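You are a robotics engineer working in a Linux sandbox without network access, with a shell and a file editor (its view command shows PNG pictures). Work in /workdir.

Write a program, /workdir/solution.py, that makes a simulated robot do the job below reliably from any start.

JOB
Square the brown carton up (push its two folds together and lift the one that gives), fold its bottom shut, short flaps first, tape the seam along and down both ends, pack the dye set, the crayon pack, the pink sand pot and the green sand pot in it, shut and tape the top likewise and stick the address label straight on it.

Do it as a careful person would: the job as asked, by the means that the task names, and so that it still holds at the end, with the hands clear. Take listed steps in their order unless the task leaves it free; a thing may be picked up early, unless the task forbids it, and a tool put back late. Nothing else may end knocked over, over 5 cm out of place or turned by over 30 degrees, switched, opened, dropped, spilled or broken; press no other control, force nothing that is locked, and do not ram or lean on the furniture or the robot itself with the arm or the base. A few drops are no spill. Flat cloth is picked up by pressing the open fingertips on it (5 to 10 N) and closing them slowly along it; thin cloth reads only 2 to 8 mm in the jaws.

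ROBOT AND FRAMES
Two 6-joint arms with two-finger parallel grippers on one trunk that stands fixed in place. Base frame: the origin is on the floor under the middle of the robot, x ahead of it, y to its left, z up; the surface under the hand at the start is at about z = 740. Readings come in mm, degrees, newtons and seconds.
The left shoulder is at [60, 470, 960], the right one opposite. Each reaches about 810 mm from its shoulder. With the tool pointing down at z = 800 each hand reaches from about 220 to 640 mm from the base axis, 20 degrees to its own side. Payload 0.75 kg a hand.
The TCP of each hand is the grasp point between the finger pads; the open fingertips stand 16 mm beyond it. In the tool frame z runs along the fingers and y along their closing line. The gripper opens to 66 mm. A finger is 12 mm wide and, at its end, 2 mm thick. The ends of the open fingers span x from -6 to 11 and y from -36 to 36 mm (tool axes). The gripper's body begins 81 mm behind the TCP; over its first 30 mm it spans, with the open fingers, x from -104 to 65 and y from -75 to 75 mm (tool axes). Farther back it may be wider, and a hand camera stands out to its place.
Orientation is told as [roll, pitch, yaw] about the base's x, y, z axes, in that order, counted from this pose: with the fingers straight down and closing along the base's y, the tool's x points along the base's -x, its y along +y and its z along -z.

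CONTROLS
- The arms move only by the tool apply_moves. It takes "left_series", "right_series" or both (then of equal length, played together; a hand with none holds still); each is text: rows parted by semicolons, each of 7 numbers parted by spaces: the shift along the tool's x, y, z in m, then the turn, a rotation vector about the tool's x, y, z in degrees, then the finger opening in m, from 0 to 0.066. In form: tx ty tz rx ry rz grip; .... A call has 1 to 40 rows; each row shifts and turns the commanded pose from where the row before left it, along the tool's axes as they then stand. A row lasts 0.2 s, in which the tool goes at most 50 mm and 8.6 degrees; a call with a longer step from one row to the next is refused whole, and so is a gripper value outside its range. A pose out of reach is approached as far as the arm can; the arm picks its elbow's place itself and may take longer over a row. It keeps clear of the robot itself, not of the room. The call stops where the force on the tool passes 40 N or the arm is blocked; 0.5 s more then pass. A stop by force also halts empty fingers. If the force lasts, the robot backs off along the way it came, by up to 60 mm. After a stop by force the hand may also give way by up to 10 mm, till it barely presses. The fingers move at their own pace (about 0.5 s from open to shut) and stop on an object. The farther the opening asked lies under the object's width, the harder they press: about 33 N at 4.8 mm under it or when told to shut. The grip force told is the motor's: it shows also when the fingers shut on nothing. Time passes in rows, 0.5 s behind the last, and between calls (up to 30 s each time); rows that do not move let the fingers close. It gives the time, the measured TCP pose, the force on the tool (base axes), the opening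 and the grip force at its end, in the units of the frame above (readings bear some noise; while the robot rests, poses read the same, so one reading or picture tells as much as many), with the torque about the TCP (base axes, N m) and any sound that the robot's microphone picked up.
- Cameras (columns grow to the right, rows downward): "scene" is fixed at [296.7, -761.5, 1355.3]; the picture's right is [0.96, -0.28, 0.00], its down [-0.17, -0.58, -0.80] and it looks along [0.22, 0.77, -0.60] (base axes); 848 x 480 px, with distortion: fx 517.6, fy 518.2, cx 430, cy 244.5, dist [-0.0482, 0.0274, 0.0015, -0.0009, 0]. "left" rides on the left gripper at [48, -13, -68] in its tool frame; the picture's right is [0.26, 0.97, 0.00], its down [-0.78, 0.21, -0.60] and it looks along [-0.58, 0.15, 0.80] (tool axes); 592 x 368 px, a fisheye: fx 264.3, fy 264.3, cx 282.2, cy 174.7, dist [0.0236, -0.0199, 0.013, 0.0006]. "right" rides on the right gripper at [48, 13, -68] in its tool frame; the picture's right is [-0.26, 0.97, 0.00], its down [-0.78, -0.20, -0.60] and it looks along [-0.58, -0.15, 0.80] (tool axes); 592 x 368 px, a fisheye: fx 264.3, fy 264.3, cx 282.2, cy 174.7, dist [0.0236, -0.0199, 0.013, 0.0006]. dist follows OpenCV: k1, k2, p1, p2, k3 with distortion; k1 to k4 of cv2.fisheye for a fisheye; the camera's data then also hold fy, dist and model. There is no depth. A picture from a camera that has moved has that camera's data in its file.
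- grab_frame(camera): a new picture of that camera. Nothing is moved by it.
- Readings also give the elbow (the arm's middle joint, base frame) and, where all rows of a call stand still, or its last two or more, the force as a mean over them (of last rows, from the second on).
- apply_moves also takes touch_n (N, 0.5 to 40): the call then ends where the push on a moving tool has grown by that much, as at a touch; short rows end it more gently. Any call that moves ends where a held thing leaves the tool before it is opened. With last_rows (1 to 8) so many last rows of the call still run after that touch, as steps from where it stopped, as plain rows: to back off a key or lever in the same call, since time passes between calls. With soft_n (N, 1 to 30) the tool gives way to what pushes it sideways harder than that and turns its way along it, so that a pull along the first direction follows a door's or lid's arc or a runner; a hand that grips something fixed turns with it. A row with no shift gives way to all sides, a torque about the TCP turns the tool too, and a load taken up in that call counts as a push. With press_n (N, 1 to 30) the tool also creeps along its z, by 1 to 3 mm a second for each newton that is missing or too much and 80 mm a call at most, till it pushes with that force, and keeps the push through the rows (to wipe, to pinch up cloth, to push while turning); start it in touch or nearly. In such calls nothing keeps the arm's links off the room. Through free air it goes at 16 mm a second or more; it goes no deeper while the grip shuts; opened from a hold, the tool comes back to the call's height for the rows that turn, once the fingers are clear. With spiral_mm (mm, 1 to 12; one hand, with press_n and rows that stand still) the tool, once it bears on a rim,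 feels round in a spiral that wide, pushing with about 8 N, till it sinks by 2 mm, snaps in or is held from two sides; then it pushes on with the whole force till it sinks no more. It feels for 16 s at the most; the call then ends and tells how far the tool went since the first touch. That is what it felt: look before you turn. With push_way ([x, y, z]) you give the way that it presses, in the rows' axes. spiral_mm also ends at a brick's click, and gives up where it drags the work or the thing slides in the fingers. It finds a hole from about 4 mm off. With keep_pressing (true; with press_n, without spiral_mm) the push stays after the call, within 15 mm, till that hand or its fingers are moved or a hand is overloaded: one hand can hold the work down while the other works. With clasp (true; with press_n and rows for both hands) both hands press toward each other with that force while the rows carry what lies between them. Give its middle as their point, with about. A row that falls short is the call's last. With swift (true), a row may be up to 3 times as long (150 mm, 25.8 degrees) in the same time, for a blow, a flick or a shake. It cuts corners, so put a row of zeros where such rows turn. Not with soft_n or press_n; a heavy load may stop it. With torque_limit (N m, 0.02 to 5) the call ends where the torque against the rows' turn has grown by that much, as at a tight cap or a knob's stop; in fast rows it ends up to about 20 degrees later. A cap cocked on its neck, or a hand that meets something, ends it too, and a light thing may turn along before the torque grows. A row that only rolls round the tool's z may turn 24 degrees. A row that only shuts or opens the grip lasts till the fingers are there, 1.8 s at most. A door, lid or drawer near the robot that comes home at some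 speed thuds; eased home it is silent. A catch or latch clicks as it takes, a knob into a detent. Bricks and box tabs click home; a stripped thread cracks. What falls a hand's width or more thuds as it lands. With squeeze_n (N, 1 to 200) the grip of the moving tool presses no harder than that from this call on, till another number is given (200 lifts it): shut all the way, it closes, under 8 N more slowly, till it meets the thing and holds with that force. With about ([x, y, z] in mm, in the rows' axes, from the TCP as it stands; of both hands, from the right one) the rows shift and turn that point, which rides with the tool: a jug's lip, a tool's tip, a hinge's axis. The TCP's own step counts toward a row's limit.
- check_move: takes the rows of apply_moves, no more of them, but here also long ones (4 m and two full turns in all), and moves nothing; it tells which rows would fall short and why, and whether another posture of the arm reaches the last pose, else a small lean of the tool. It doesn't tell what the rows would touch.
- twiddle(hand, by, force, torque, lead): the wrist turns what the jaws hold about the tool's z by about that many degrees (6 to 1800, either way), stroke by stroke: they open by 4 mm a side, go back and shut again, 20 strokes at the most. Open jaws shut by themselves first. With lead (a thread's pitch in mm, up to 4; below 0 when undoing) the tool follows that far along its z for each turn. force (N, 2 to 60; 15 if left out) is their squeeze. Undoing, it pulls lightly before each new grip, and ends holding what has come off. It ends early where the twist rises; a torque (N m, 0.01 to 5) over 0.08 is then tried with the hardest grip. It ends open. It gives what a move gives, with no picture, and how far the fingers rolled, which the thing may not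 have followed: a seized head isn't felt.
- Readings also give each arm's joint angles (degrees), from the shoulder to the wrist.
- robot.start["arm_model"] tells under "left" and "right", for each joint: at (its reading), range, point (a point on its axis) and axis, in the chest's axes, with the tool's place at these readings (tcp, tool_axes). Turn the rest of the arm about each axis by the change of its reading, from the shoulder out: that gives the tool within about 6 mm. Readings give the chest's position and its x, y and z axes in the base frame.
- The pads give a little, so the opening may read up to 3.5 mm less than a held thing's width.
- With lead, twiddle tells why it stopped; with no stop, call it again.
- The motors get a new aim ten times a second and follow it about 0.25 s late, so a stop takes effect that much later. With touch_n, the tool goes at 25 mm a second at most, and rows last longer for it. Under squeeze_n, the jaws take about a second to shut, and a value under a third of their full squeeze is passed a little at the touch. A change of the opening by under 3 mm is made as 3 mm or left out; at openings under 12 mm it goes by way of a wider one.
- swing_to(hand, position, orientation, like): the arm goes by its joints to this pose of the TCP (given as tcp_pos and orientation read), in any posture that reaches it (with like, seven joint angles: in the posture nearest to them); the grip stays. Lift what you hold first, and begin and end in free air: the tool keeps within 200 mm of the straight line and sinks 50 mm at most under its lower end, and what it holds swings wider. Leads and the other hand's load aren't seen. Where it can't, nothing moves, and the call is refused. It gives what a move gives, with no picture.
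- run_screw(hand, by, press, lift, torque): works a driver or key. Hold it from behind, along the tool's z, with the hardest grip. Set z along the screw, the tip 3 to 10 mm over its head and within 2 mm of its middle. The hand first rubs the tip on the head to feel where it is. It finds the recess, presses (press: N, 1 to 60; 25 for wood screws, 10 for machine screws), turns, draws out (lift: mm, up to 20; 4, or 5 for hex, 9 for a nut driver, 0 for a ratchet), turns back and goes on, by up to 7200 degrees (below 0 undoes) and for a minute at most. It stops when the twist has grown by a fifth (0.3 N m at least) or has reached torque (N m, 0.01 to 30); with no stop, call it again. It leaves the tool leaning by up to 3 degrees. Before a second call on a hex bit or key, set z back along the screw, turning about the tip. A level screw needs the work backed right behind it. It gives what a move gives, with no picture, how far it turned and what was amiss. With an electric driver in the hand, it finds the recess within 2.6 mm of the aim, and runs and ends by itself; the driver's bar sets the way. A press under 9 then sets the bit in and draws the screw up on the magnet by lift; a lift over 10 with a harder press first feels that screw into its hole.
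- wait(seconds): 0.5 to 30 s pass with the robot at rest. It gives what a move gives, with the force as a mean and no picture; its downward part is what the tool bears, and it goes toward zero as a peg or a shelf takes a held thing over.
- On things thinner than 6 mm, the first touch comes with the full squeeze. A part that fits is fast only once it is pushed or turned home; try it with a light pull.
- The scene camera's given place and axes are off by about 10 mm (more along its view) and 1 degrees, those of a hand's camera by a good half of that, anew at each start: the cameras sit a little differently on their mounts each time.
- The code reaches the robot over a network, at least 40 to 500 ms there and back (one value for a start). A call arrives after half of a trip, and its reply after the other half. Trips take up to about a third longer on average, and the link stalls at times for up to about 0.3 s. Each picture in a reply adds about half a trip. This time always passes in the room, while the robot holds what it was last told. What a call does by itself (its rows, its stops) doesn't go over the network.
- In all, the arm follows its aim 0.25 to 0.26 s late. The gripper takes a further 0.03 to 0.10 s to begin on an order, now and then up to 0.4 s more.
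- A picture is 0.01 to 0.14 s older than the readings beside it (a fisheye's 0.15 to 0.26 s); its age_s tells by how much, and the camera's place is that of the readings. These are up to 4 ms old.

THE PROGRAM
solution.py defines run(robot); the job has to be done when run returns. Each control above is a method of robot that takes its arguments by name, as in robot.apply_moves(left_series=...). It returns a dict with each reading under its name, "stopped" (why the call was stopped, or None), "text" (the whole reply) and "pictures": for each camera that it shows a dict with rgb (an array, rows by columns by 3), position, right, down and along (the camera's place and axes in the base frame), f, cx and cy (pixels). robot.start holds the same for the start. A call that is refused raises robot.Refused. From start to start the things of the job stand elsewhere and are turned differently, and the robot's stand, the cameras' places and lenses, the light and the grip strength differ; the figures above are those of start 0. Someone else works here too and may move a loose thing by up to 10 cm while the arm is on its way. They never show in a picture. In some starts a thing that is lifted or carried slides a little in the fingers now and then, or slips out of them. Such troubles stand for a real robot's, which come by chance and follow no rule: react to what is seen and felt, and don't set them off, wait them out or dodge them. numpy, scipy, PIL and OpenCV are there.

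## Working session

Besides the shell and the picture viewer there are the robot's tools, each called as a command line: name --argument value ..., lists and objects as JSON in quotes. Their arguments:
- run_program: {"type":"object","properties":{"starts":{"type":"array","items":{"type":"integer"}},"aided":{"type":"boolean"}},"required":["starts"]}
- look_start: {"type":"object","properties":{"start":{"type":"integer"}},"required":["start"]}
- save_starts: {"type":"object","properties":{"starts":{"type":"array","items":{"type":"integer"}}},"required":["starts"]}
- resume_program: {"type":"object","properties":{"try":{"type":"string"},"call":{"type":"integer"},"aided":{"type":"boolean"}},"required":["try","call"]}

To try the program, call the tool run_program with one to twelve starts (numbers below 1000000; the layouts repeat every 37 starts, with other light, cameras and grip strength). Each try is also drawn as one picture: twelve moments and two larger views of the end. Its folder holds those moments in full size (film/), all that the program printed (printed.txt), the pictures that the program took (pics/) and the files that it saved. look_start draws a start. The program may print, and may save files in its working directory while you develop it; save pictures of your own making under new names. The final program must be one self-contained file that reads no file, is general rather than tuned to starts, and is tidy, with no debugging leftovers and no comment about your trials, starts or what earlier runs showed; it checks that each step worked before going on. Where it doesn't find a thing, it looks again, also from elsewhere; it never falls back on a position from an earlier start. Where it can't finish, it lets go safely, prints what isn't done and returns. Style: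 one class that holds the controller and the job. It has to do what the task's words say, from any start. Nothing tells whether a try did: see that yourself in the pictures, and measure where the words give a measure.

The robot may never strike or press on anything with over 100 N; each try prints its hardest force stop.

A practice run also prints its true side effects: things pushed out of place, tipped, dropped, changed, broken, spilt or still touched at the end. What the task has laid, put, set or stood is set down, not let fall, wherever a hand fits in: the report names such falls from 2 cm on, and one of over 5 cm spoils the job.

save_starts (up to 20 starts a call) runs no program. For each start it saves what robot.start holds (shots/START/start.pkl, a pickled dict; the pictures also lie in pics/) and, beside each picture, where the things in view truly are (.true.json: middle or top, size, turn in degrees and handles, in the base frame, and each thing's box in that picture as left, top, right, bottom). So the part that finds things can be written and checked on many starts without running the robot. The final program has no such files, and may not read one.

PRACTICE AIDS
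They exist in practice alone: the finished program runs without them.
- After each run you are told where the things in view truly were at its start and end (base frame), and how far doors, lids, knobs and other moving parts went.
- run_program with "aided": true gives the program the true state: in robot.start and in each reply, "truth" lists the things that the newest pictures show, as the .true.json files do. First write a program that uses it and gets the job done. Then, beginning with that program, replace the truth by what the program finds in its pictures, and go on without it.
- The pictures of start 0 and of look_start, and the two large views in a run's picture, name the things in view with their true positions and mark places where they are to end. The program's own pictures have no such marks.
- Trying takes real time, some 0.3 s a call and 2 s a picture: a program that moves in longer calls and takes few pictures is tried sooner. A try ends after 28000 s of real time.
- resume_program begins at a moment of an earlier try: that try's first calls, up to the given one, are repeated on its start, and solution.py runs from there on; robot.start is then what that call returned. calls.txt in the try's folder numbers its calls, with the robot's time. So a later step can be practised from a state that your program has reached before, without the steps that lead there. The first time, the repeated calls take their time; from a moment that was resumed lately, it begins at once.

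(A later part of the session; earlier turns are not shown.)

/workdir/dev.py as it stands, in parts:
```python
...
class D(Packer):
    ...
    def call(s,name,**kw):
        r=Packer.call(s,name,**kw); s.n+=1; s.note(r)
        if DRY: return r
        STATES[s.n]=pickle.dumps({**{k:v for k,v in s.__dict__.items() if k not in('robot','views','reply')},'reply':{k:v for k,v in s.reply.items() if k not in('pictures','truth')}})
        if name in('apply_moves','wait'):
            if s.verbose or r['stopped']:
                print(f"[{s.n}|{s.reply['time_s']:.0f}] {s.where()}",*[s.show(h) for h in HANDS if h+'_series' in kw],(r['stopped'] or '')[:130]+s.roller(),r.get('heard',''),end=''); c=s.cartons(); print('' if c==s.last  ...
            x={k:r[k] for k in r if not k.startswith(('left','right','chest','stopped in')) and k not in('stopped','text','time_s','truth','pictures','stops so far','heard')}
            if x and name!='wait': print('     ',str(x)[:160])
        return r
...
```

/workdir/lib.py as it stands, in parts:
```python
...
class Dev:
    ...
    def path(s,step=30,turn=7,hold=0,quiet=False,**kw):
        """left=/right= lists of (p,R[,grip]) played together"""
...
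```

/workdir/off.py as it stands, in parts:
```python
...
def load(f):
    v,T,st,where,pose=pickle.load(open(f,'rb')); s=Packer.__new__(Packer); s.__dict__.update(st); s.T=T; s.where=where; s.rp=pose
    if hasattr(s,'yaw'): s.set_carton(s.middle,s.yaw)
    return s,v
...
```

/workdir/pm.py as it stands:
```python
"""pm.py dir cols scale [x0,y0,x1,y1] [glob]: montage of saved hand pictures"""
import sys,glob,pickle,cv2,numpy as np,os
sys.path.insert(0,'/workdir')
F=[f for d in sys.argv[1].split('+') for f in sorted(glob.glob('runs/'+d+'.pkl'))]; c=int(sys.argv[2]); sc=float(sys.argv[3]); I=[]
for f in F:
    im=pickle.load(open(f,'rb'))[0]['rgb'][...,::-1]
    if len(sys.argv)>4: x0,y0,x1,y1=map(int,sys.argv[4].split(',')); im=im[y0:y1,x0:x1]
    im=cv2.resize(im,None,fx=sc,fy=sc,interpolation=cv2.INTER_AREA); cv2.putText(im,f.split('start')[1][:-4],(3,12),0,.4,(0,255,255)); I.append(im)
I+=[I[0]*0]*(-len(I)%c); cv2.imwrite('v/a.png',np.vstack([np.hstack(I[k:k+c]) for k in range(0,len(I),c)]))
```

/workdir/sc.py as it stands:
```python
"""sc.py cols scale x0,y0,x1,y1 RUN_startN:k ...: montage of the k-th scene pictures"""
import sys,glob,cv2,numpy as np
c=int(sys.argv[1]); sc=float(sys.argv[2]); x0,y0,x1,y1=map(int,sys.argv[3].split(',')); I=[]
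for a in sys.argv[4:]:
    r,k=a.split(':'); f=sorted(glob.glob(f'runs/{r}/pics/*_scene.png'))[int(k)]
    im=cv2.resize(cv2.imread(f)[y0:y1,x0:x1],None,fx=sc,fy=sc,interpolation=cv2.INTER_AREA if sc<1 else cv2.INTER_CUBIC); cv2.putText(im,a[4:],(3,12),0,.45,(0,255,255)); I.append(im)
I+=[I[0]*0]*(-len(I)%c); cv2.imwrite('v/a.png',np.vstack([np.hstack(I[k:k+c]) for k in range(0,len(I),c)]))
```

View /workdir/v/a.png

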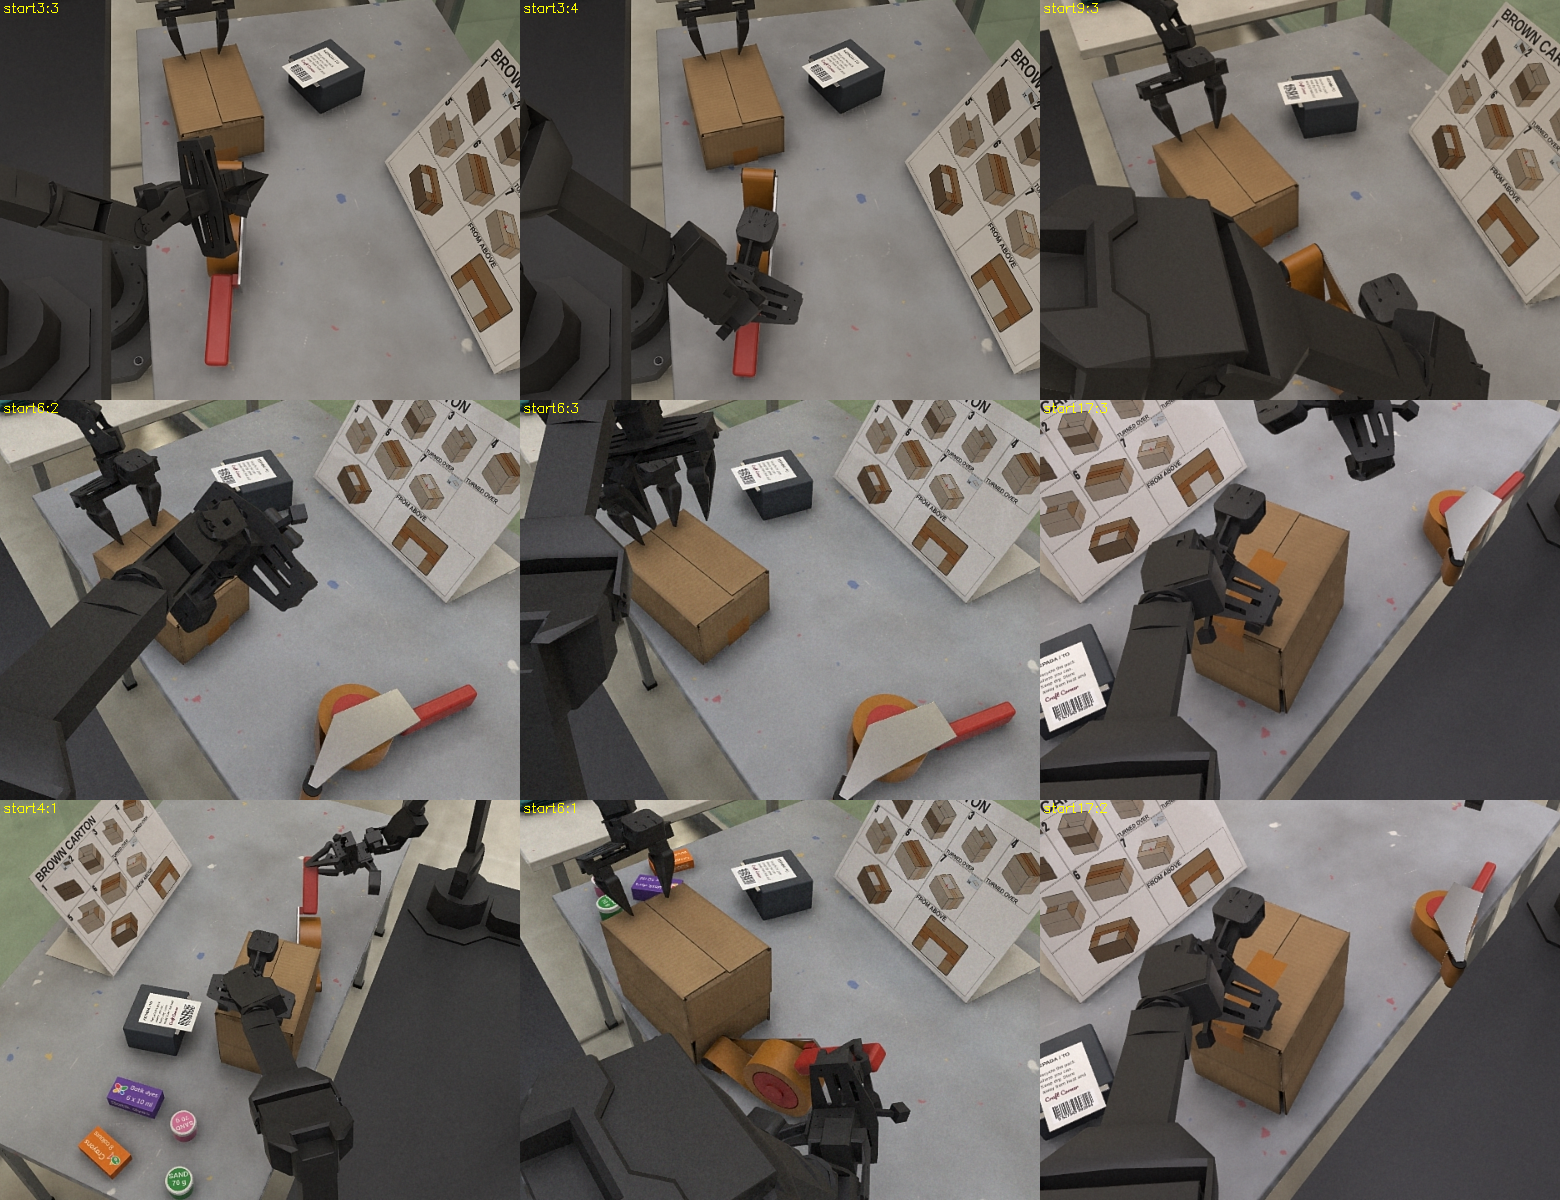

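```bash
cd /workdir && grep -l "held thing left" runs/*/log.txt runs/*/printed.txt 2>/dev/null | while read f; do grep -H "held thing left" $f | grep -v "^.*TROUBLE\|FAIL" | sed 's/; the commanded pose.*one//; s/runs.//; s/.log.txt//; s/stopped in//; s/the held thing left the tool//' | cut -c1-140; done | tail -30
```

```text
075_start9:[164|405] put_gun:571 r 378,-464,994 e -8,57,80 g0 F2  row 8 (right hand): ; the comma roller 350,-62,-28 RO 105,93,26 
081_start8:[47|84] take:1081 l 407,48,809 e -0,-2,2 g45 F1  row 5 (left hand):  
081_start9:[35|63] take:1081 l 466,192,807 e -0,-1,0 g45 F3  row 5 (left hand):  
082_start8:[272|591] put_gun:919 r 418,-575,793 e 4,1,6 g0 F1  row 8 (right hand):  roller 670,103,-145 RO 184,-101,-27 thud
083_start12:[51|97] carry:1169 l 306,103,819 e -0,-0,0 g0 F2  row 5 (left hand):  
083_start12:[71|130] carry:1169 l 319,113,814 e -1,1,-5 g0 F1  row 5 (left hand):  
083_start17:[204|505] take_gun:951 r 414,-571,851 e 2,-1,-67 g0 F2  row 9 (right hand):  roller 627,53,-145 RO 165,-54,-63  | 375,2,864 y-76
083_start17:[285|714] tape_half:1024 r 435,-358,1059 e -38,22,45 g0 F1  row 18 (right hand):  roller 146,-15,28 RO 226,-45,48 thud | 376,-14
083_start3:[275|554] put_gun:972 r 409,-670,795 e 3,3,4 g0 F1  row 8 (right hand):  roller 764,93,-145 RO 138,-114,-30 
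083_start9:[171|374] take_gun:951 r 417,-521,837 e 3,1,-81 g0 F3  row 8 (right hand):  roller 552,129,-145 RO 163,-46,-50  | 374,-6,864 y-82
```

```bash
cd /workdir && ./lg2 083_start7 255 301 170 | grep -v "^\[.*hover" ; echo; ./lg2 083_start12 140 156 190; echo; ./lg2 083_start20 96 126 190
```

```text
[255|616] turn_over:1108 l 355,100,878 e -0,-0,-2 g66 F12 r 401,-128,877 e 0,-2,-3 g66 F13   | 382,-11,891 y104 t90 bbf90 fbf90 lbf93 lw87 rbf94
[256|618] turn_over:1110 l 360,98,924 e -2,-4,-1 g66 F9 r 394,-128,922 e -1,-1,-3 g66 F10   | 381,-12,936 y101 t90 bbf90 fbf90 lbf93 lw87 rbf94
[257|626] turn_over:1112 l 366,101,927 e 4,-1,2 g66 F9 r 391,-126,927 e -3,1,2 g66 F8   | 380,-10,915 y96 t90 bbf90 fbf90 lbf92 lw87 rbf93
[258|629] turn_over:1114 l 359,133,816 e -1,-1,-0 g66 F13 r 391,-96,814 e -1,-1,-2 g66 F14   | 376,23,803 y98 t90 bbf90 fbf90 lbf92 lw87 rbf93
[259|632] turn_over:1115 l 355,149,805 e -2,-0,-1 g66 F6 r 393,-112,804 e -1,-1,-3 g66 F7   | 376,22,790 y98 t90 bbf90 fbf90 lbf91 lw87 rbf92
[260|634] turn_over:1116 l 354,189,931 e 2,-2,1 g66 F4 r 398,-153,929 e -2,-1,-1 g66 F4  
[261|636] look_at:711 l 353,191,975 e 1,-1,2 g66 F3 r 398,-154,973 e -2,-2,-0 g66 F4  
[262|639] look_at:711 l 327,208,1015 e 1,-2,2 g66 F2 r 324,-170,1014 e -2,-0,1 g66 F5  
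   CARTON open guess [375.8  19.7 -82. ] seen [374.8  20.2 -83.2   1.5] err [-1.7 -2.3 -1.2] share 0.89 376,22,790 y98 t90 bbf90 fbf90 lbf91 lw87 rbf92
   SEEN crayon pack [542.5 468.5  -1. ] err [-1.5 -1.5 -1. ] 0.69
[268|648] carry:1165 l 569,467,746 e -2,-1,-2 g66 F3  
[269|650] carry:1168 l 571,467,747 e 0,-1,-2 g51 F3  
[270|652] carry:1169 l 571,467,807 e 1,-1,-2 g51 F5  
[271|653] bring:1154 l 569,469,942 e -1,1,-1 g51 F6  
[272|659] bring:1154 l 420,-21,941 e -3,-2,-2 g51 F10  
[273|661] bring:1155 l 420,-21,793 e -2,-3,-3 g51 F2  
[274|663] set_down:432 l 426,-21,775 e 3,-2,8 g51 F11   | 378,22,792 y98 t91 bbf90 fbf90 lbf91 lw87 rbf92
[275|665] transfer:1181 l 428,-21,774 e 5,-2,8 g62 F13   | 378,22,792 y98 t91 bbf90 fbf90 lbf90 lw87 rbf92
[276|668] transfer:1182 l 423,-22,944 e 1,-4,1 g62 F2   | 376,22,790 y98 t90 bbf90 fbf90 lbf90 lw87 rbf92
   SEEN dye set [ 285.5  350.  -177. ] err [-25.5  -3.    0. ] 0.83
   SEEN dye set [ 310.5  351.  -178. ] err [-0.5 -2.  -1. ] 0.77
   SEEN dye set [ 279.  350. -178.] err [-32.  -3.  -1.] 0.82
   SEEN dye set [ 311.  351. -178.] err [ 0. -2. -1.] 0.79
   SEEN dye set [ 290.   350.  -176.5] err [-21.   -3.    0.5] 0.82
   SEEN dye set [ 310.5  351.  -178. ] err [-0.5 -2.  -1. ] 0.76
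   SEEN dye set [ 281.5  350.  -177.5] err [-29.5  -3.   -0.5] 0.83
   SEEN dye set [ 311.  351. -178.] err [ 0. -2. -1.] 0.77
FAIL RuntimeError("the dye set isn't in the carton") ['job:3', 'go_on:89', 'fill:1471', 'pack:1228']

[141|255] drag:760 l 340,-78,902 e -1,-2,2 g66 F3 r 342,-458,900 e 1,-2,-0 g66 F4  
[142|259] drag:760 l 401,333,1001 e 1,3,1 g66 F5 r 390,-261,810 e -0,-0,0 g66 F3  
[143|262] drag:761 r 393,-259,758 e 3,1,8 g65 F31   | 396,-264,746 y-84 t0 
[144|265] drag:762 r 431,-189,757 e 11,-9,7 g66 F27   | 434,-196,746 y-85 t0 
[145|267] drag:763 r 421,-178,830 e 1,2,-0 g66 F4   | 432,-194,746 y-85 t0 
[146|268] look_at:711 l 401,334,1003 e 1,4,3 g66 F3 r 421,-179,831 e 1,1,1 g66 F5  
[147|272] look_at:711 l 368,9,852 e -2,-1,-0 g66 F8 r 370,-368,852 e 0,1,-1 g66 F5  
   CARTON lying guess [ 410.9 -105.6  -83. ] seen [ 419.9 -112.6  -83.5    3.5] err [-6.1  6.4  1.5] share 0.85 432,-194,746 y-85 t0 
[150|273] square_up:769 l 367,8,883 e -3,-2,3 g66 F3 r 370,-370,880 e 0,-0,-0 g66 F4  
[151|276] square_up:769 l 407,8,795 e 1,1,0 g66 F3 r 450,-382,795 e -1,1,-0 g66 F2  
[152|277] square_up:770 l 408,7,754 e 1,2,-2 g66 F7 r 451,-379,759 e 1,1,1 g66 F5  
[153|278] square_up:771 l 406,3,757 e -1,-2,1 g66 F3  
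[154|280] square_up:772 l 406,2,743 e -0,-1,2 g66 F9 r 451,-380,749 e 1,-1,7 g66 F24  
TROUBLE 154 the fingers aren't on the table beside the folds ['open_up:1448', 'square_up:774']
[156|281] let_go:1364 l 407,2,744 e 1,-2,3 g66 F9 r 452,-380,749 e 1,-0,7 g66 F24  

[96|187] pinch:826 r 496,-166,1018 e 2,0,-1 g32 F10  
[97|188] pinch:827 r 488,-132,959 e 1,0,0 g32 F4  
[98|190] pinch:828 r 488,-131,958 e 1,1,-1 g2 F5   | 420,-78,864 y-79 t90 lw48
[99|191] carry:839 r 476,-137,960 e 1,1,1 g2 F11   | 412,-82,865 y-82 t89 lw48
[100|192] lock_square:861 l 359,113,1085 e 1,0,-1 g66 F6  
[101|194] lock_square:861 l 378,137,1011 e 1,0,-0 g36 F3  
[102|196] lock_square:862 l 380,132,966 e 3,1,-1 g36 F4  
[103|199] lock_square:863 l 385,113,968 e 5,2,1 g36 F8 r 455,-16,958 e -4,3,-0 g2 F12   | 378,8,864 y-79 t90 lbf9 lw73
[104|203] lock_square:865 l 401,52,930 e 13,-2,31 g36 F27 r 458,-16,958 e -1,3,-1 g2 F3   | 382,-13,864 y-80 t90 lbf73 lw88
[105|208] lock_square:866  
[106|210] lock_square:868 l 382,115,968 e 2,-1,-1 g36 F7 r 457,-16,958 e -2,3,-1 g2 F10   | 380,-8,864 y-81 t90 lbf47 lw85
[107|214] lock_square:865 l 402,52,935 e 14,-2,36 g36 F29 r 455,-13,958 e -3,6,-1 g2 F6   | 380,-6,864 y-81 t90 btf6 lbf71 lw87
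[108|219] lock_square:866   | 380,-6,864 y-82 t90 btf6 lbf72 lw87
[109|221] lock_square:868 l 381,115,968 e 1,-1,-1 g36 F8 r 456,-13,957 e -3,6,-1 g2 F11   | 379,-4,864 y-81 t90 btf5 lbf47 lw85
[110|225] lock_square:865 l 389,53,897 e 1,-1,-2 g36 F5 r 447,-6,959 e -12,13,-0 g2 F7   | 372,0,864 y-81 t90 lbf107 lw87
[111|230] lock_square:866   | 372,0,864 y-81 t90 lbf108 lw87
[112|232] lock_square:868 l 381,116,967 e 2,-0,-1 g36 F7 r 454,-12,958 e -4,7,-1 g2 F9   | 378,-4,864 y-82 t90 lbf75 lw87
TROUBLE 112 the walls don't come square ['lock_square:871']
[114|233] let_go:1364 l 381,116,967 e 1,-0,-1 g61 F5 r 461,-18,958 e 3,1,-1 g27 F1  
[115|235] let_go:1365 l 382,116,1008 e 3,0,-1 g61 F4 r 460,-20,993 e 1,-1,-6 g27 F11  
[116|236] let_go:1366 l 382,117,1020 e 2,1,0 g61 F4 r 459,-21,1018 e 1,-1,-2 g27 F14  
[117|240] let_go:1366 l 402,331,999 e 2,1,-1 g66 F2 r 401,-331,999 e 1,-1,-1 g66 F2  
[118|241] look_at:711 l 403,330,1046 e 3,-0,-0 g66 F3 r 400,-331,1047 e -0,-1,1 g66 F3  
[119|244] look_at:711 l 344,231,1086 e 2,-1,-0 g66 F7 r 343,-148,1087 e 1,1,1 g66 F5  
   CARTON standing guess [380. -10. -82.] seen [377.   -4.5 -81.5  85.5] err [-2.   4.2  0.5] share 0.73 378,-4,864 y-82 t90 lbf75 lw87
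[122|246] pinch:826 r 343,-148,1087 e 2,1,1 g66 F4  
[123|248] pinch:826 r 462,-48,1017 e 1,-1,-2 g32 F12  
[124|250] pinch:827 r 457,-13,957 e 1,0,-2 g32 F2  
[125|251] pinch:828 r 457,-12,957 e 1,1,-2 g2 F6   | 380,-4,864 y-82 t90 lbf75 lw87
[126|255] carry:839 r 476,-137,960 e 1,1,1 g2 F10   | 400,-128,866 y-82 t89 lbf74 lw87
```

```bash
cd /workdir && ./lg2 083_start20 127 178 190 | grep -v "pinch" | cut -c1-170; python3 pm.py '083_start7/2[89]?_left' 4 .66
```

```text
[127|256] lock_square:861 l 343,231,1086 e 2,-0,0 g66 F4   | 400,-129,866 y-82 t89 lbf74 lw87
[128|258] lock_square:861 l 378,137,1011 e 2,0,-0 g36 F3   | 400,-130,866 y-82 t89 lbf74 lw87
[129|259] lock_square:862 l 380,132,966 e 3,1,-1 g36 F3  
[130|263] lock_square:863 l 381,108,968 e 1,-4,1 g36 F5 r 451,-13,957 e -7,6,-2 g2 F11   | 376,-6,864 y-81 t90 lbf74 lw87
[131|267] lock_square:865 l 391,52,903 e 3,-1,3 g36 F6 r 451,-11,957 e -8,8,-2 g2 F6   | 376,-4,864 y-81 t90 lbf104 lw87
[132|272] lock_square:866   | 376,-4,864 y-81 t90 lbf106 lw87
[133|274] lock_square:868 l 387,87,1017 e 4,-0,1 g36 F4 r 456,-16,956 e -2,3,-3 g2 F3   | 380,-8,864 y-82 t90 lbf78 lw87
STEP 3 folding the bottom call 133 wall 654 cpu 14
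[140|282] fold_short:877 r 465,-53,1021 e 3,-2,2 g40 F10  
[141|286] fold_short:877 r 432,-152,1013 e 2,-1,1 g0 F10   | 384,-8,864 y-83 t90 lbf73 lw87
[142|288] fold_short:878 r 432,-151,965 e 2,-0,0 g0 F4  
[143|293] fold_short:879 r 423,-94,873 e 1,-0,5 g0 F14   | 380,-10,864 y-83 t90 lbf62 lw86 rbf155
[144|303] fold_short:880   | 380,-12,864 y-83 t90 lbf62 lw86 rbf155
[145|306] fold_short:882 r 421,-82,1011 e 0,1,-1 g0 F11   | 382,-11,864 y-83 t90 lbf62 lw87 rbf132
[152|317] fold_short:877 l 441,124,1018 e 2,-0,-0 g40 F4  
[153|321] fold_short:877 l 392,137,1011 e 2,-2,-0 g0 F2   | 384,-11,864 y-82 t90 lbf62 lw87 rbf128
[154|323] fold_short:878 l 392,137,964 e 3,-1,-1 g0 F3  
[155|328] fold_short:879 l 398,84,868 e 1,2,1 g0 F11   | 382,-8,864 y-83 t90 lbf152 lw87 rbf95
[156|338] fold_short:880  
[157|341] fold_short:882 l 400,68,1010 e 1,-3,-2 g0 F11   | 382,-8,864 y-83 t90 lbf97 lw87 rbf95
[164|350] fold_long:890 r 305,-5,958 e 3,1,-1 g2 F7   | 388,-6,864 y-82 t90 lbf97 lw87 rbf95
[165|351] fold_long:892 l 400,69,1017 e 1,-2,-2 g0 F10  
[166|356] fold_long:892 l 482,84,1015 e 3,-1,-2 g0 F7  
[167|357] fold_long:893 l 481,84,965 e 4,-1,-1 g0 F3  
[168|361] fold_long:894 l 401,70,918 e 2,-3,4 g0 F11   | 386,-4,864 y-81 t90 bbf90 lbf97 lw87 rbf95
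[169|364] fold_long:897 l 404,69,915 e -2,-6,1 g0 F21   | 387,-4,864 y-81 t90 bbf90 lbf96 lw87 rbf95
[172|368] fold_long:900 r 273,-11,965 e 2,-1,-1 g0 F4  
[173|372] fold_long:901 l 421,81,914 e 16,6,-0 g0 F19 r 333,9,920 e -15,8,6 g0 F19   | 417,6,862 y-72 t91 bbf90 fbf25 ftf-8 lbf95 lw87 rbf95
[174|372] fold_long:903 r 333,10,921 e -14,9,6 g0 F22   | 417,6,862 y-72 t91 bbf90 fbf26 ftf-8 lbf95 lw87 rbf95
[175|379] fold_long:904  
[176|381] fold_long:906 r 328,-13,924 e 89,77,-140 g0 F5 stopped in row 6 (right hand): the force on the tool passed its limit at 40 N (the readings are from after the st
TROUBLE 176 stopped in row 6 (right hand): the force on the tool passed its limit at 40 N (the readings are from ['fold_long:906']
[178|383] let_go:1364 l 413,75,917 e 8,5,1 g25 F2 r 323,-11,923 e -5,2,-0 g25 F9   | 418,-1,865 y-65 t91 bbf89 fbf24 lbf92 lw87 rbf94
```

View /workdir/v/a.png

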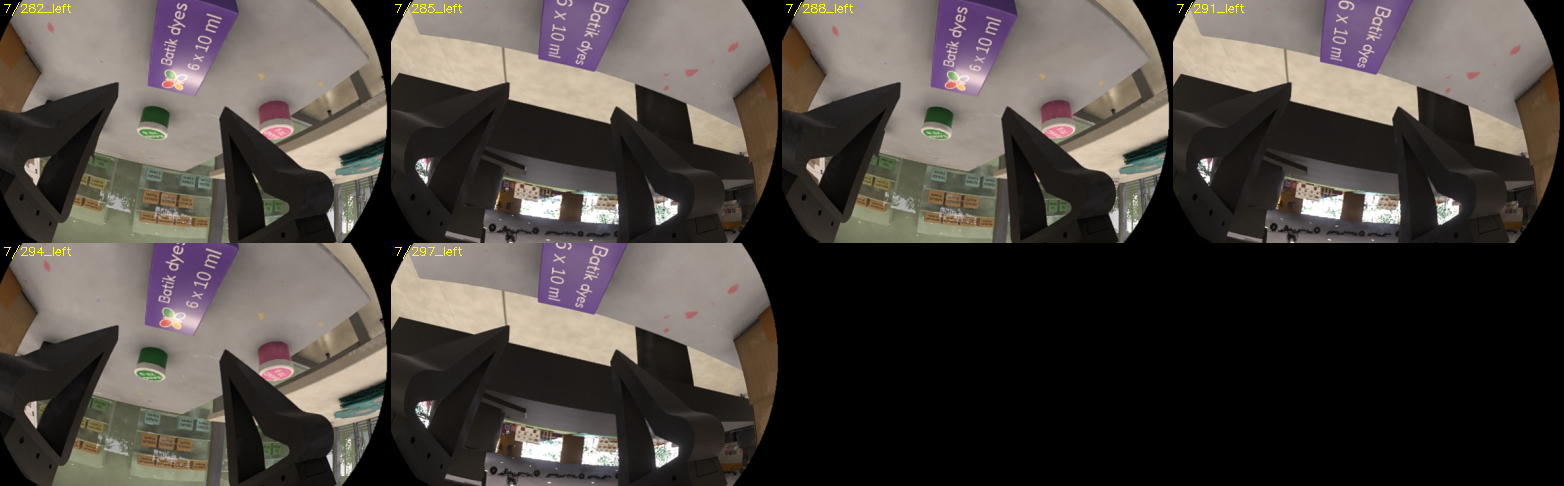

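```bash
cd /workdir && for n in 3 4 6 7 9 11 17 20 26 33 34; do grep -E "fold_long:(894|897|901)" runs/083_start$n/log.txt | sed 's/ t90//; s/lw87//; s/fold_long://; s/ g0//g' | awk -v n=$n '{printf "%s %s\n", n, $0}' | cut -c1-135 | grep -E " 901 "; done; grep -E "lock_square:865" runs/083_start*/log.txt | sed 's/runs.083_start//; s/.log.txt//; s/lock_square:865//' | cut -c1-140
```

```text
3 [179|359] 901 l 408,73,917 e 3,-1,3 F22 r 344,9,920 e -3,8,6 F11   | 392,4,864 y-76 bbf90 btf4 fbf86 lbf95  rbf95
3 [449|920] 901 l 409,71,843 e -3,-4,3 F21 r 348,10,845 e -0,4,4 F10   | 382,0,790 y95 bbf90 btf90 fbf90 ftf90 lbf90 ltf91  rbf90 rtf93
4 [176|358] 901 l 377,35,915 e 2,0,2 F21 r 315,-36,919 e -2,4,4 F11   | 368,-46,864 y-76 bbf90 fbf89 lbf95  rbf94
4 [427|915] 901 l 380,32,842 e -2,-2,2 F21 r 319,-35,844 e -1,1,4 F10   | 362,-52,790 y98 bbf90 btf90 fbf90 ftf90 lbf90 ltf91  rbf90 rt
6 [171|411] 901 l 407,73,915 e 1,-1,1 F22 r 347,5,921 e 0,4,6 F11   | 394,-2,864 y-75 bbf90 fbf86 lbf92  rbf95
6 [421|1052] 901 l 408,76,841 e -3,-2,1 F18 r 353,13,846 e 5,4,5 F13   | 388,-1,790 y99 bbf90 btf90 fbf90 ftf90 lbf90 ltf91  rbf90 rtf9
7 [146|340] 901 l 407,72,916 e 1,-2,2 F22 r 347,7,921 e -1,7,6 F11   | 392,2,864 y-77 bbf90 fbf85 lbf93  rbf95
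9 [146|320] 901 l 407,73,917 e 2,-1,3 F21 r 345,6,921 e -3,5,6 F12   | 388,0,864 y-74 bbf90 btf4 fbf88 lbf95  rbf95
9 [389|883] 901 l 406,66,842 e -5,-5,2 F23 r 348,4,844 e 0,2,4 F11   | 374,-10,790 y96 bbf90 btf90 fbf90 ftf90 lbf90 ltf91  rbf90 rtf94
11 [183|408] 901 l 379,33,916 e 3,-1,3 F22 r 315,-35,919 e -2,5,4 F11   | 356,-42,864 y-75 bbf90 fbf90 lbf95  rbf95
11 [400|928] 901 l 382,33,843 e -3,-2,3 F23 r 324,-31,844 e 2,3,4 F10   | 349,-42,790 y95 bbf90 btf90 fbf90 ftf90 lbf90 ltf91  rbf90 rt
17 [186|463] 901 l 407,71,917 e 2,-3,3 F24 r 348,4,919 e 1,4,5 F11   | 382,-2,864 y-77 bbf90 btf4 fbf89 lbf97  rbf95
20 [173|372] 901 l 421,81,914 e 16,6,-0 F19 r 333,9,920 e -15,8,6 F19   | 417,6,862 y-72 t91 bbf90 fbf25 ftf-8 lbf95  rbf95
26 [168|344] 901 l 404,73,916 e -1,-1,2 F22 r 347,6,923 e -1,5,8 F12   | 391,6,864 y-75 bbf90 fbf84 lbf96  rbf95
26 [409|875] 901 l 407,73,842 e -6,-2,2 F24 r 348,12,845 e 2,3,5 F10   | 378,3,790 y94 bbf90 btf90 fbf90 ftf90 lbf90 ltf91  rbf90 rtf94
33 [180|372] 901 l 398,73,917 e 3,-1,3 F19 r 332,5,920 e -5,4,5 F14   | 376,4,864 y-76 bbf90 fbf88 lbf94  rbf94
33 [397|858] 901 l 400,70,843 e -0,-5,3 F23 r 337,6,844 e 0,1,4 F13   | 366,-6,790 y98 bbf90 btf90 fbf90 ftf90 lbf90 ltf91  rbf90 rtf94
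34 [171|335] 901 l 405,75,916 e -0,0,2 F22 r 345,7,922 e -3,6,7 F11   | 393,-2,864 y-74 bbf90 fbf85 lbf96  rbf95
34 [386|793] 901 l 403,78,842 e -5,-0,2 F21 r 347,9,844 e 2,1,3 F11   | 383,-4,790 y100 bbf90 btf90 fbf90 ftf90 lbf90 ltf94 lw88 rbf90 
11:[141|299]  l 358,12,903 e 0,-2,3 g36 F7 r 425,-56,960 e -3,3,1 g2 F5   | 340,-47,864 y-80 t90 lbf106 lw87
17:[141|333]  l 402,52,931 e 14,-1,32 g36 F29 r 459,-18,959 e 1,1,0 g2 F5   | 376,-14,864 y-80 t90 btf4 lbf75 lw90
17:[144|345]  l 392,54,903 e 4,0,3 g36 F6 r 452,-11,959 e -6,8,0 g2 F4   | 368,-2,864 y-82 t90 lbf106 lw87
20:[104|203]  l 401,52,930 e 13,-2,31 g36 F27 r 458,-16,958 e -1,3,-1 g2 F3   | 382,-13,864 y-80 t90 lbf73 lw88
20:[107|214]  l 402,52,935 e 14,-2,36 g36 F29 r 455,-13,958 e -3,6,-1 g2 F6   | 380,-6,864 y-81 t90 btf6 lbf71 lw87
20:[110|225]  l 389,53,897 e 1,-1,-2 g36 F5 r 447,-6,959 e -12,13,-0 g2 F7   | 372,0,864 y-81 t90 lbf107 lw87
20:[131|267]  l 391,52,903 e 3,-1,3 g36 F6 r 451,-11,957 e -8,8,-2 g2 F6   | 376,-4,864 y-81 t90 lbf104 lw87
26:[126|242]  l 389,52,905 e 1,-1,5 g36 F6 r 455,-15,959 e -4,4,1 g2 F8   | 377,-4,864 y-79 t90 lbf104 lw87
3:[137|259]  l 388,53,903 e -0,-1,3 g36 F6 r 455,-14,958 e -3,5,-1 g2 F12   | 376,-4,864 y-80 t90 lbf105 lw87
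33:[138|268]  l 380,52,906 e 2,-2,6 g36 F6 r 444,-16,954 e -5,3,-4 g2 F5   | 360,-4,865 y-80 t90 lbf103 lw87
34:[129|237]  l 389,53,907 e 1,-0,7 g36 F8 r 454,-14,957 e -4,5,-1 g2 F12   | 375,-9,864 y-80 t90 lbf104 lw87
4:[134|258]  l 358,14,903 e -0,1,4 g36 F7 r 425,-55,957 e -3,4,-1 g2 F6   | 354,-50,864 y-81 t90 lbf106 lw87
6:[129|295]  l 388,52,904 e -0,-1,4 g36 F6 r 454,-13,958 e -5,6,-1 g2 F9   | 374,-7,864 y-81 t90 lbf104 lw87
7:[104|228]  l 388,51,902 e -1,-2,2 g36 F7 r 453,-13,957 e -5,6,-2 g3 F13   | 378,-2,865 y-81 t90 lbf107 lw87
9:[104|212]  l 388,52,904 e 0,-2,5 g36 F7 r 457,-15,956 e -1,4,-3 g3 F2   | 373,-8,864 y-80 t90 lbf105 lw87
```

```bash
cd /workdir && diff <(sed -n '/def over_gun/,/def spin_carton/p' src_082/h_tape.py) <(sed -n '/def over_gun/,/def spin_carton/p' src/h_tape.py) | grep "^<" | cut -c1-170; diff src_082/d_arm.py src/d_arm.py | grep "^<" | cut -c1-150; ./lg2 083_start3 268 276 170; ./lg2 083_start3 214 219 170; ./lg2 083_start11 485 492 170
python3 - <<'E'
import pickle,sys
sys.path.insert(0,'/workdir')
from dev import *
for n in (3,4,6,7,9,11,17,26,33,34):
    S=pickle.load(open(f'runs/083_start{n}/states.pkl','rb')); F=[pickle.loads(v)['reply'] for v in S.values()]
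    print(n,[int(r['right_grasp_force']) for r in F if 20<r['right_grip_width']<23][::12],end=' | ')
E
```

```text
<         reply = getattr(self.robot, name)(**args)
<         paths = {h: p if isinstance(p, list) else [p] for h, p in paths.items()}
<                 for h in states:
<                     self.resync(h)
<                 raise RuntimeError(reply["stopped"] or short[0])
<             for h in sorted(self.unsure & set(goals)):
<                 self.take_aim(h)
[268|533] tape_half:1038 r 415,-129,1074 e 1,-3,1 g22 F5  roller 10,0,12 RO 182,-37,21 rip
[269|535] tape_half:1038 r 411,-99,1074 e 1,-3,1 g22 F6  roller -19,2,12 RO 183,-37,19 rip
[270|536] tape_half:1045 r 407,-99,1105 e -1,-0,-2 g22 F9  roller -18,-3,42 RO 183,-36,17 
[271|539] tape_half:1046 r 420,-178,1023 e 4,-1,7 g22 F5  roller -7,2,62 RO 182,-34,19 
[272|542] tape_half:1047 r 438,-386,1032 e -2,1,-2 g22 F7  roller 201,-4,69 RO 184,-36,15 snap
[273|550] put_gun:971 r 422,-653,950 e -1,1,-0 g22 F7  roller 645,150,41 RO 186,-31,16 
[274|551] put_gun:971 r 437,-666,940 e -1,2,-1 g22 F9  roller 675,162,41 RO 186,-30,16 
[275|554] put_gun:972 r 409,-670,795 e 3,3,4 g0 F1 stopped in row 8 (right hand): the held thing left the tool; the commanded pose is now the measured one roller 764,93,-
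TROUBLE 275 stopped in row 8 (right hand): the held thing left the tool; the commanded pose is now the measured  ['put_gun:972']
[214|428] tape_half:1038 r 436,-139,1075 e 1,-0,2 g22 F7  roller 43,6,11 RO 182,-34,19 rip
[215|430] tape_half:1038 r 430,-111,1074 e 2,-2,1 g22 F7  roller 15,7,11 RO 182,-35,19 rip
[216|432] tape_half:1038 r 425,-81,1074 e 2,-1,1 g22 F7  roller -17,7,11 RO 182,-36,21 rip
[217|433] tape_half:1045 r 421,-82,1107 e 1,1,0 g22 F9  roller -19,1,45 RO 183,-36,20 
[218|435] tape_half:1046 r 435,-134,1062 e -1,25,46 g22 F8  roller -11,6,52 RO 183,-36,19 
TROUBLE 218 right hand out of reach, approached as far as the arm can ['lay_strip:1082', 'tape_half:1046']
[485|1134] tape_half:1038 r 396,-122,1001 e 1,-3,0 g22 F5  roller -17,6,11 RO 175,-34,32 rip
[486|1135] tape_half:1045 r 391,-124,1032 e -2,-2,-2 g22 F8  roller -18,-1,43 RO 175,-36,32 
[487|1138] tape_half:1046 r 414,-208,946 e 4,-2,8 g22 F7  roller -7,4,62 RO 176,-32,36 
[488|1141] tape_half:1047 r 451,-412,955 e -1,1,-2 g22 F6  roller 200,-3,68 RO 177,-33,32 snap
[489|1148] put_gun:971 r 356,-572,935 e -22,41,-11 g22 F7  roller 439,64,102 RO 172,-29,32  | 346,-52,790 y-78 t90 bbf90 btf90 fbf90 ftf90 lbf90 ltf91 lw87 rbf90 rtf94
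TROUBLE 489 right hand out of reach, approached as far as the arm can ['put_gun:971']
[491|1149] put_gun:971 r 357,-573,938 e 2,-1,1 g22 F9  roller 442,66,104 RO 172,-30,31 
3 [32, 33, 33, 33, 33, 32, 33, 33] | 4 [33, 32, 33, 32, 32, 32, 32, 32, 33, 32, 33] | 6 [32, 33, 33, 32, 33, 33] | 7 [21, 20, 21, 21, 21] | 9 [23, 23, 23, 22, 22, 23] | 11 [33, 33, 33, 33, 33, 32, 32, 33, 33, 32] | 17 [27, 27, 27] | 26 [25, 25, 26, 26, 25, 26, 26, 26, 25, 25] | 33 [32, 32, 33, 32, 32, 33, 32, 32, 32, 33] | 34 [32, 33, 32, 33, 33, 33, 32, 32, 32, 33] | 
```

```bash
cd /workdir
ls runs/083_start6/*_right.pkl | tail -22 | head -8; ls runs/083_start3/*_right.pkl | tail -14 | tr '\n' ' '; ls runs/083_start9/*_right.pkl | tail -12 | tr '\n' ' ';  ls runs/083_start17/*_right.pkl | tail -14 | tr '\n' ' '; cat off.py
```

```text
runs/083_start6/470_right.pkl
runs/083_start6/473_right.pkl
runs/083_start6/482_right.pkl
runs/083_start6/489_right.pkl
runs/083_start6/492_right.pkl
runs/083_start6/495_right.pkl
runs/083_start6/498_right.pkl
runs/083_start6/507_right.pkl
runs/083_start3/497_right.pkl runs/083_start3/500_right.pkl runs/083_start3/503_right.pkl runs/083_start3/506_right.pkl runs/083_start3/509_right.pkl runs/083_start3/521_right.pkl runs/083_start3/527_right.pkl runs/083_start3/539_right.pkl runs/083_start3/546_right.pkl runs/083_start3/558_right.pkl runs/083_start3/564_right.pkl runs/083_start3/576_right.pkl runs/083_start3/583_right.pkl runs/083_start3/586_right.pkl runs/083_start9/442_right.pkl runs/083_start9/454_right.pkl runs/083_start9/461_right.pkl runs/083_start9/464_right.pkl runs/083_start9/476_right.pkl runs/083_start9/483_right.pkl runs/083_start9/486_right.pkl runs/083_start9/489_right.pkl runs/083_start9/501_right.pkl runs/083_start9/510_right.pkl runs/083_start9/522_right.pkl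 runs/083_start9/528_right.pkl runs/083_start17/224_right.pkl runs/083_start17/227_right.pkl runs/083_start17/261_right.pkl runs/083_start17/271_right.pkl runs/083_start17/278_right.pkl runs/083_start17/299_right.pkl runs/083_start17/307_right.pkl runs/083_start17/310_right.pkl runs/083_start17/313_right.pkl runs/083_start17/316_right.pkl runs/083_start17/326_right.pkl runs/083_start17/340_right.pkl runs/083_start17/353_right.pkl runs/083_start17/367_right.pkl """offline helpers: load a saved hand picture with the controller's state"""
import sys,glob; sys.path.insert(0,'/workdir')
from dev import *
def load(f):
    v,T,st,where,pose=pickle.load(open(f,'rb')); s=Packer.__new__(Packer); s.__dict__.update(st); s.T=T; s.where=where; s.rp=pose
    if hasattr(s,'yaw'): s.set_carton(s.middle,s.yaw)
    return s,v
def draw(s,v,im,parts,c=(0,255,255),k=1):
    o,A=s.camera(v)
    for P in parts:
        from scipy.spatial import ConvexHull
        L=unit(P-o); F=frame(L.mean(0),A[:,0]); Q=L@F; H=ConvexHull(Q[:,:2]/np.maximum(Q[:,2:],.02)).vertices
        E=np.vstack([np.linspace(P[a],P[b],12) for a,b in zip(H,np.roll(H,-1))]); cv2.polylines(im,[np.int32(k*pixels(v,(E-o)@A))],True,c,1)
def gunpose(s):
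    from scipy.optimize import least_squares
    t=s.T['red tape gun']; G=vec(*t['centre']); hd=vec(*t['handles'][0])-G; R0=s.rp[1]@GUN_AXES
    f=lambda x:(lambda R:np.r_[R@vec(-93.4,-17,0)-hd,np.degrees(np.arccos(np.clip(R[2,2],-1,1)))-t['tilt'],np.hypot(*R[:2,0])*wrap(bearing(R[:,0])-t['yaw'])])(turn(x)@R0)
    return G,turn(least_squares(f,np.zeros(3)+.01).x)@R0
def show(I,c):
    I=list(I); I+=[I[0]*0]*(-len(I)%c); cv2.imwrite('/workdir/v/a.png',np.vstack([np.hstack(I[k:k+c]) for k in range(0,len(I),c)]))
```

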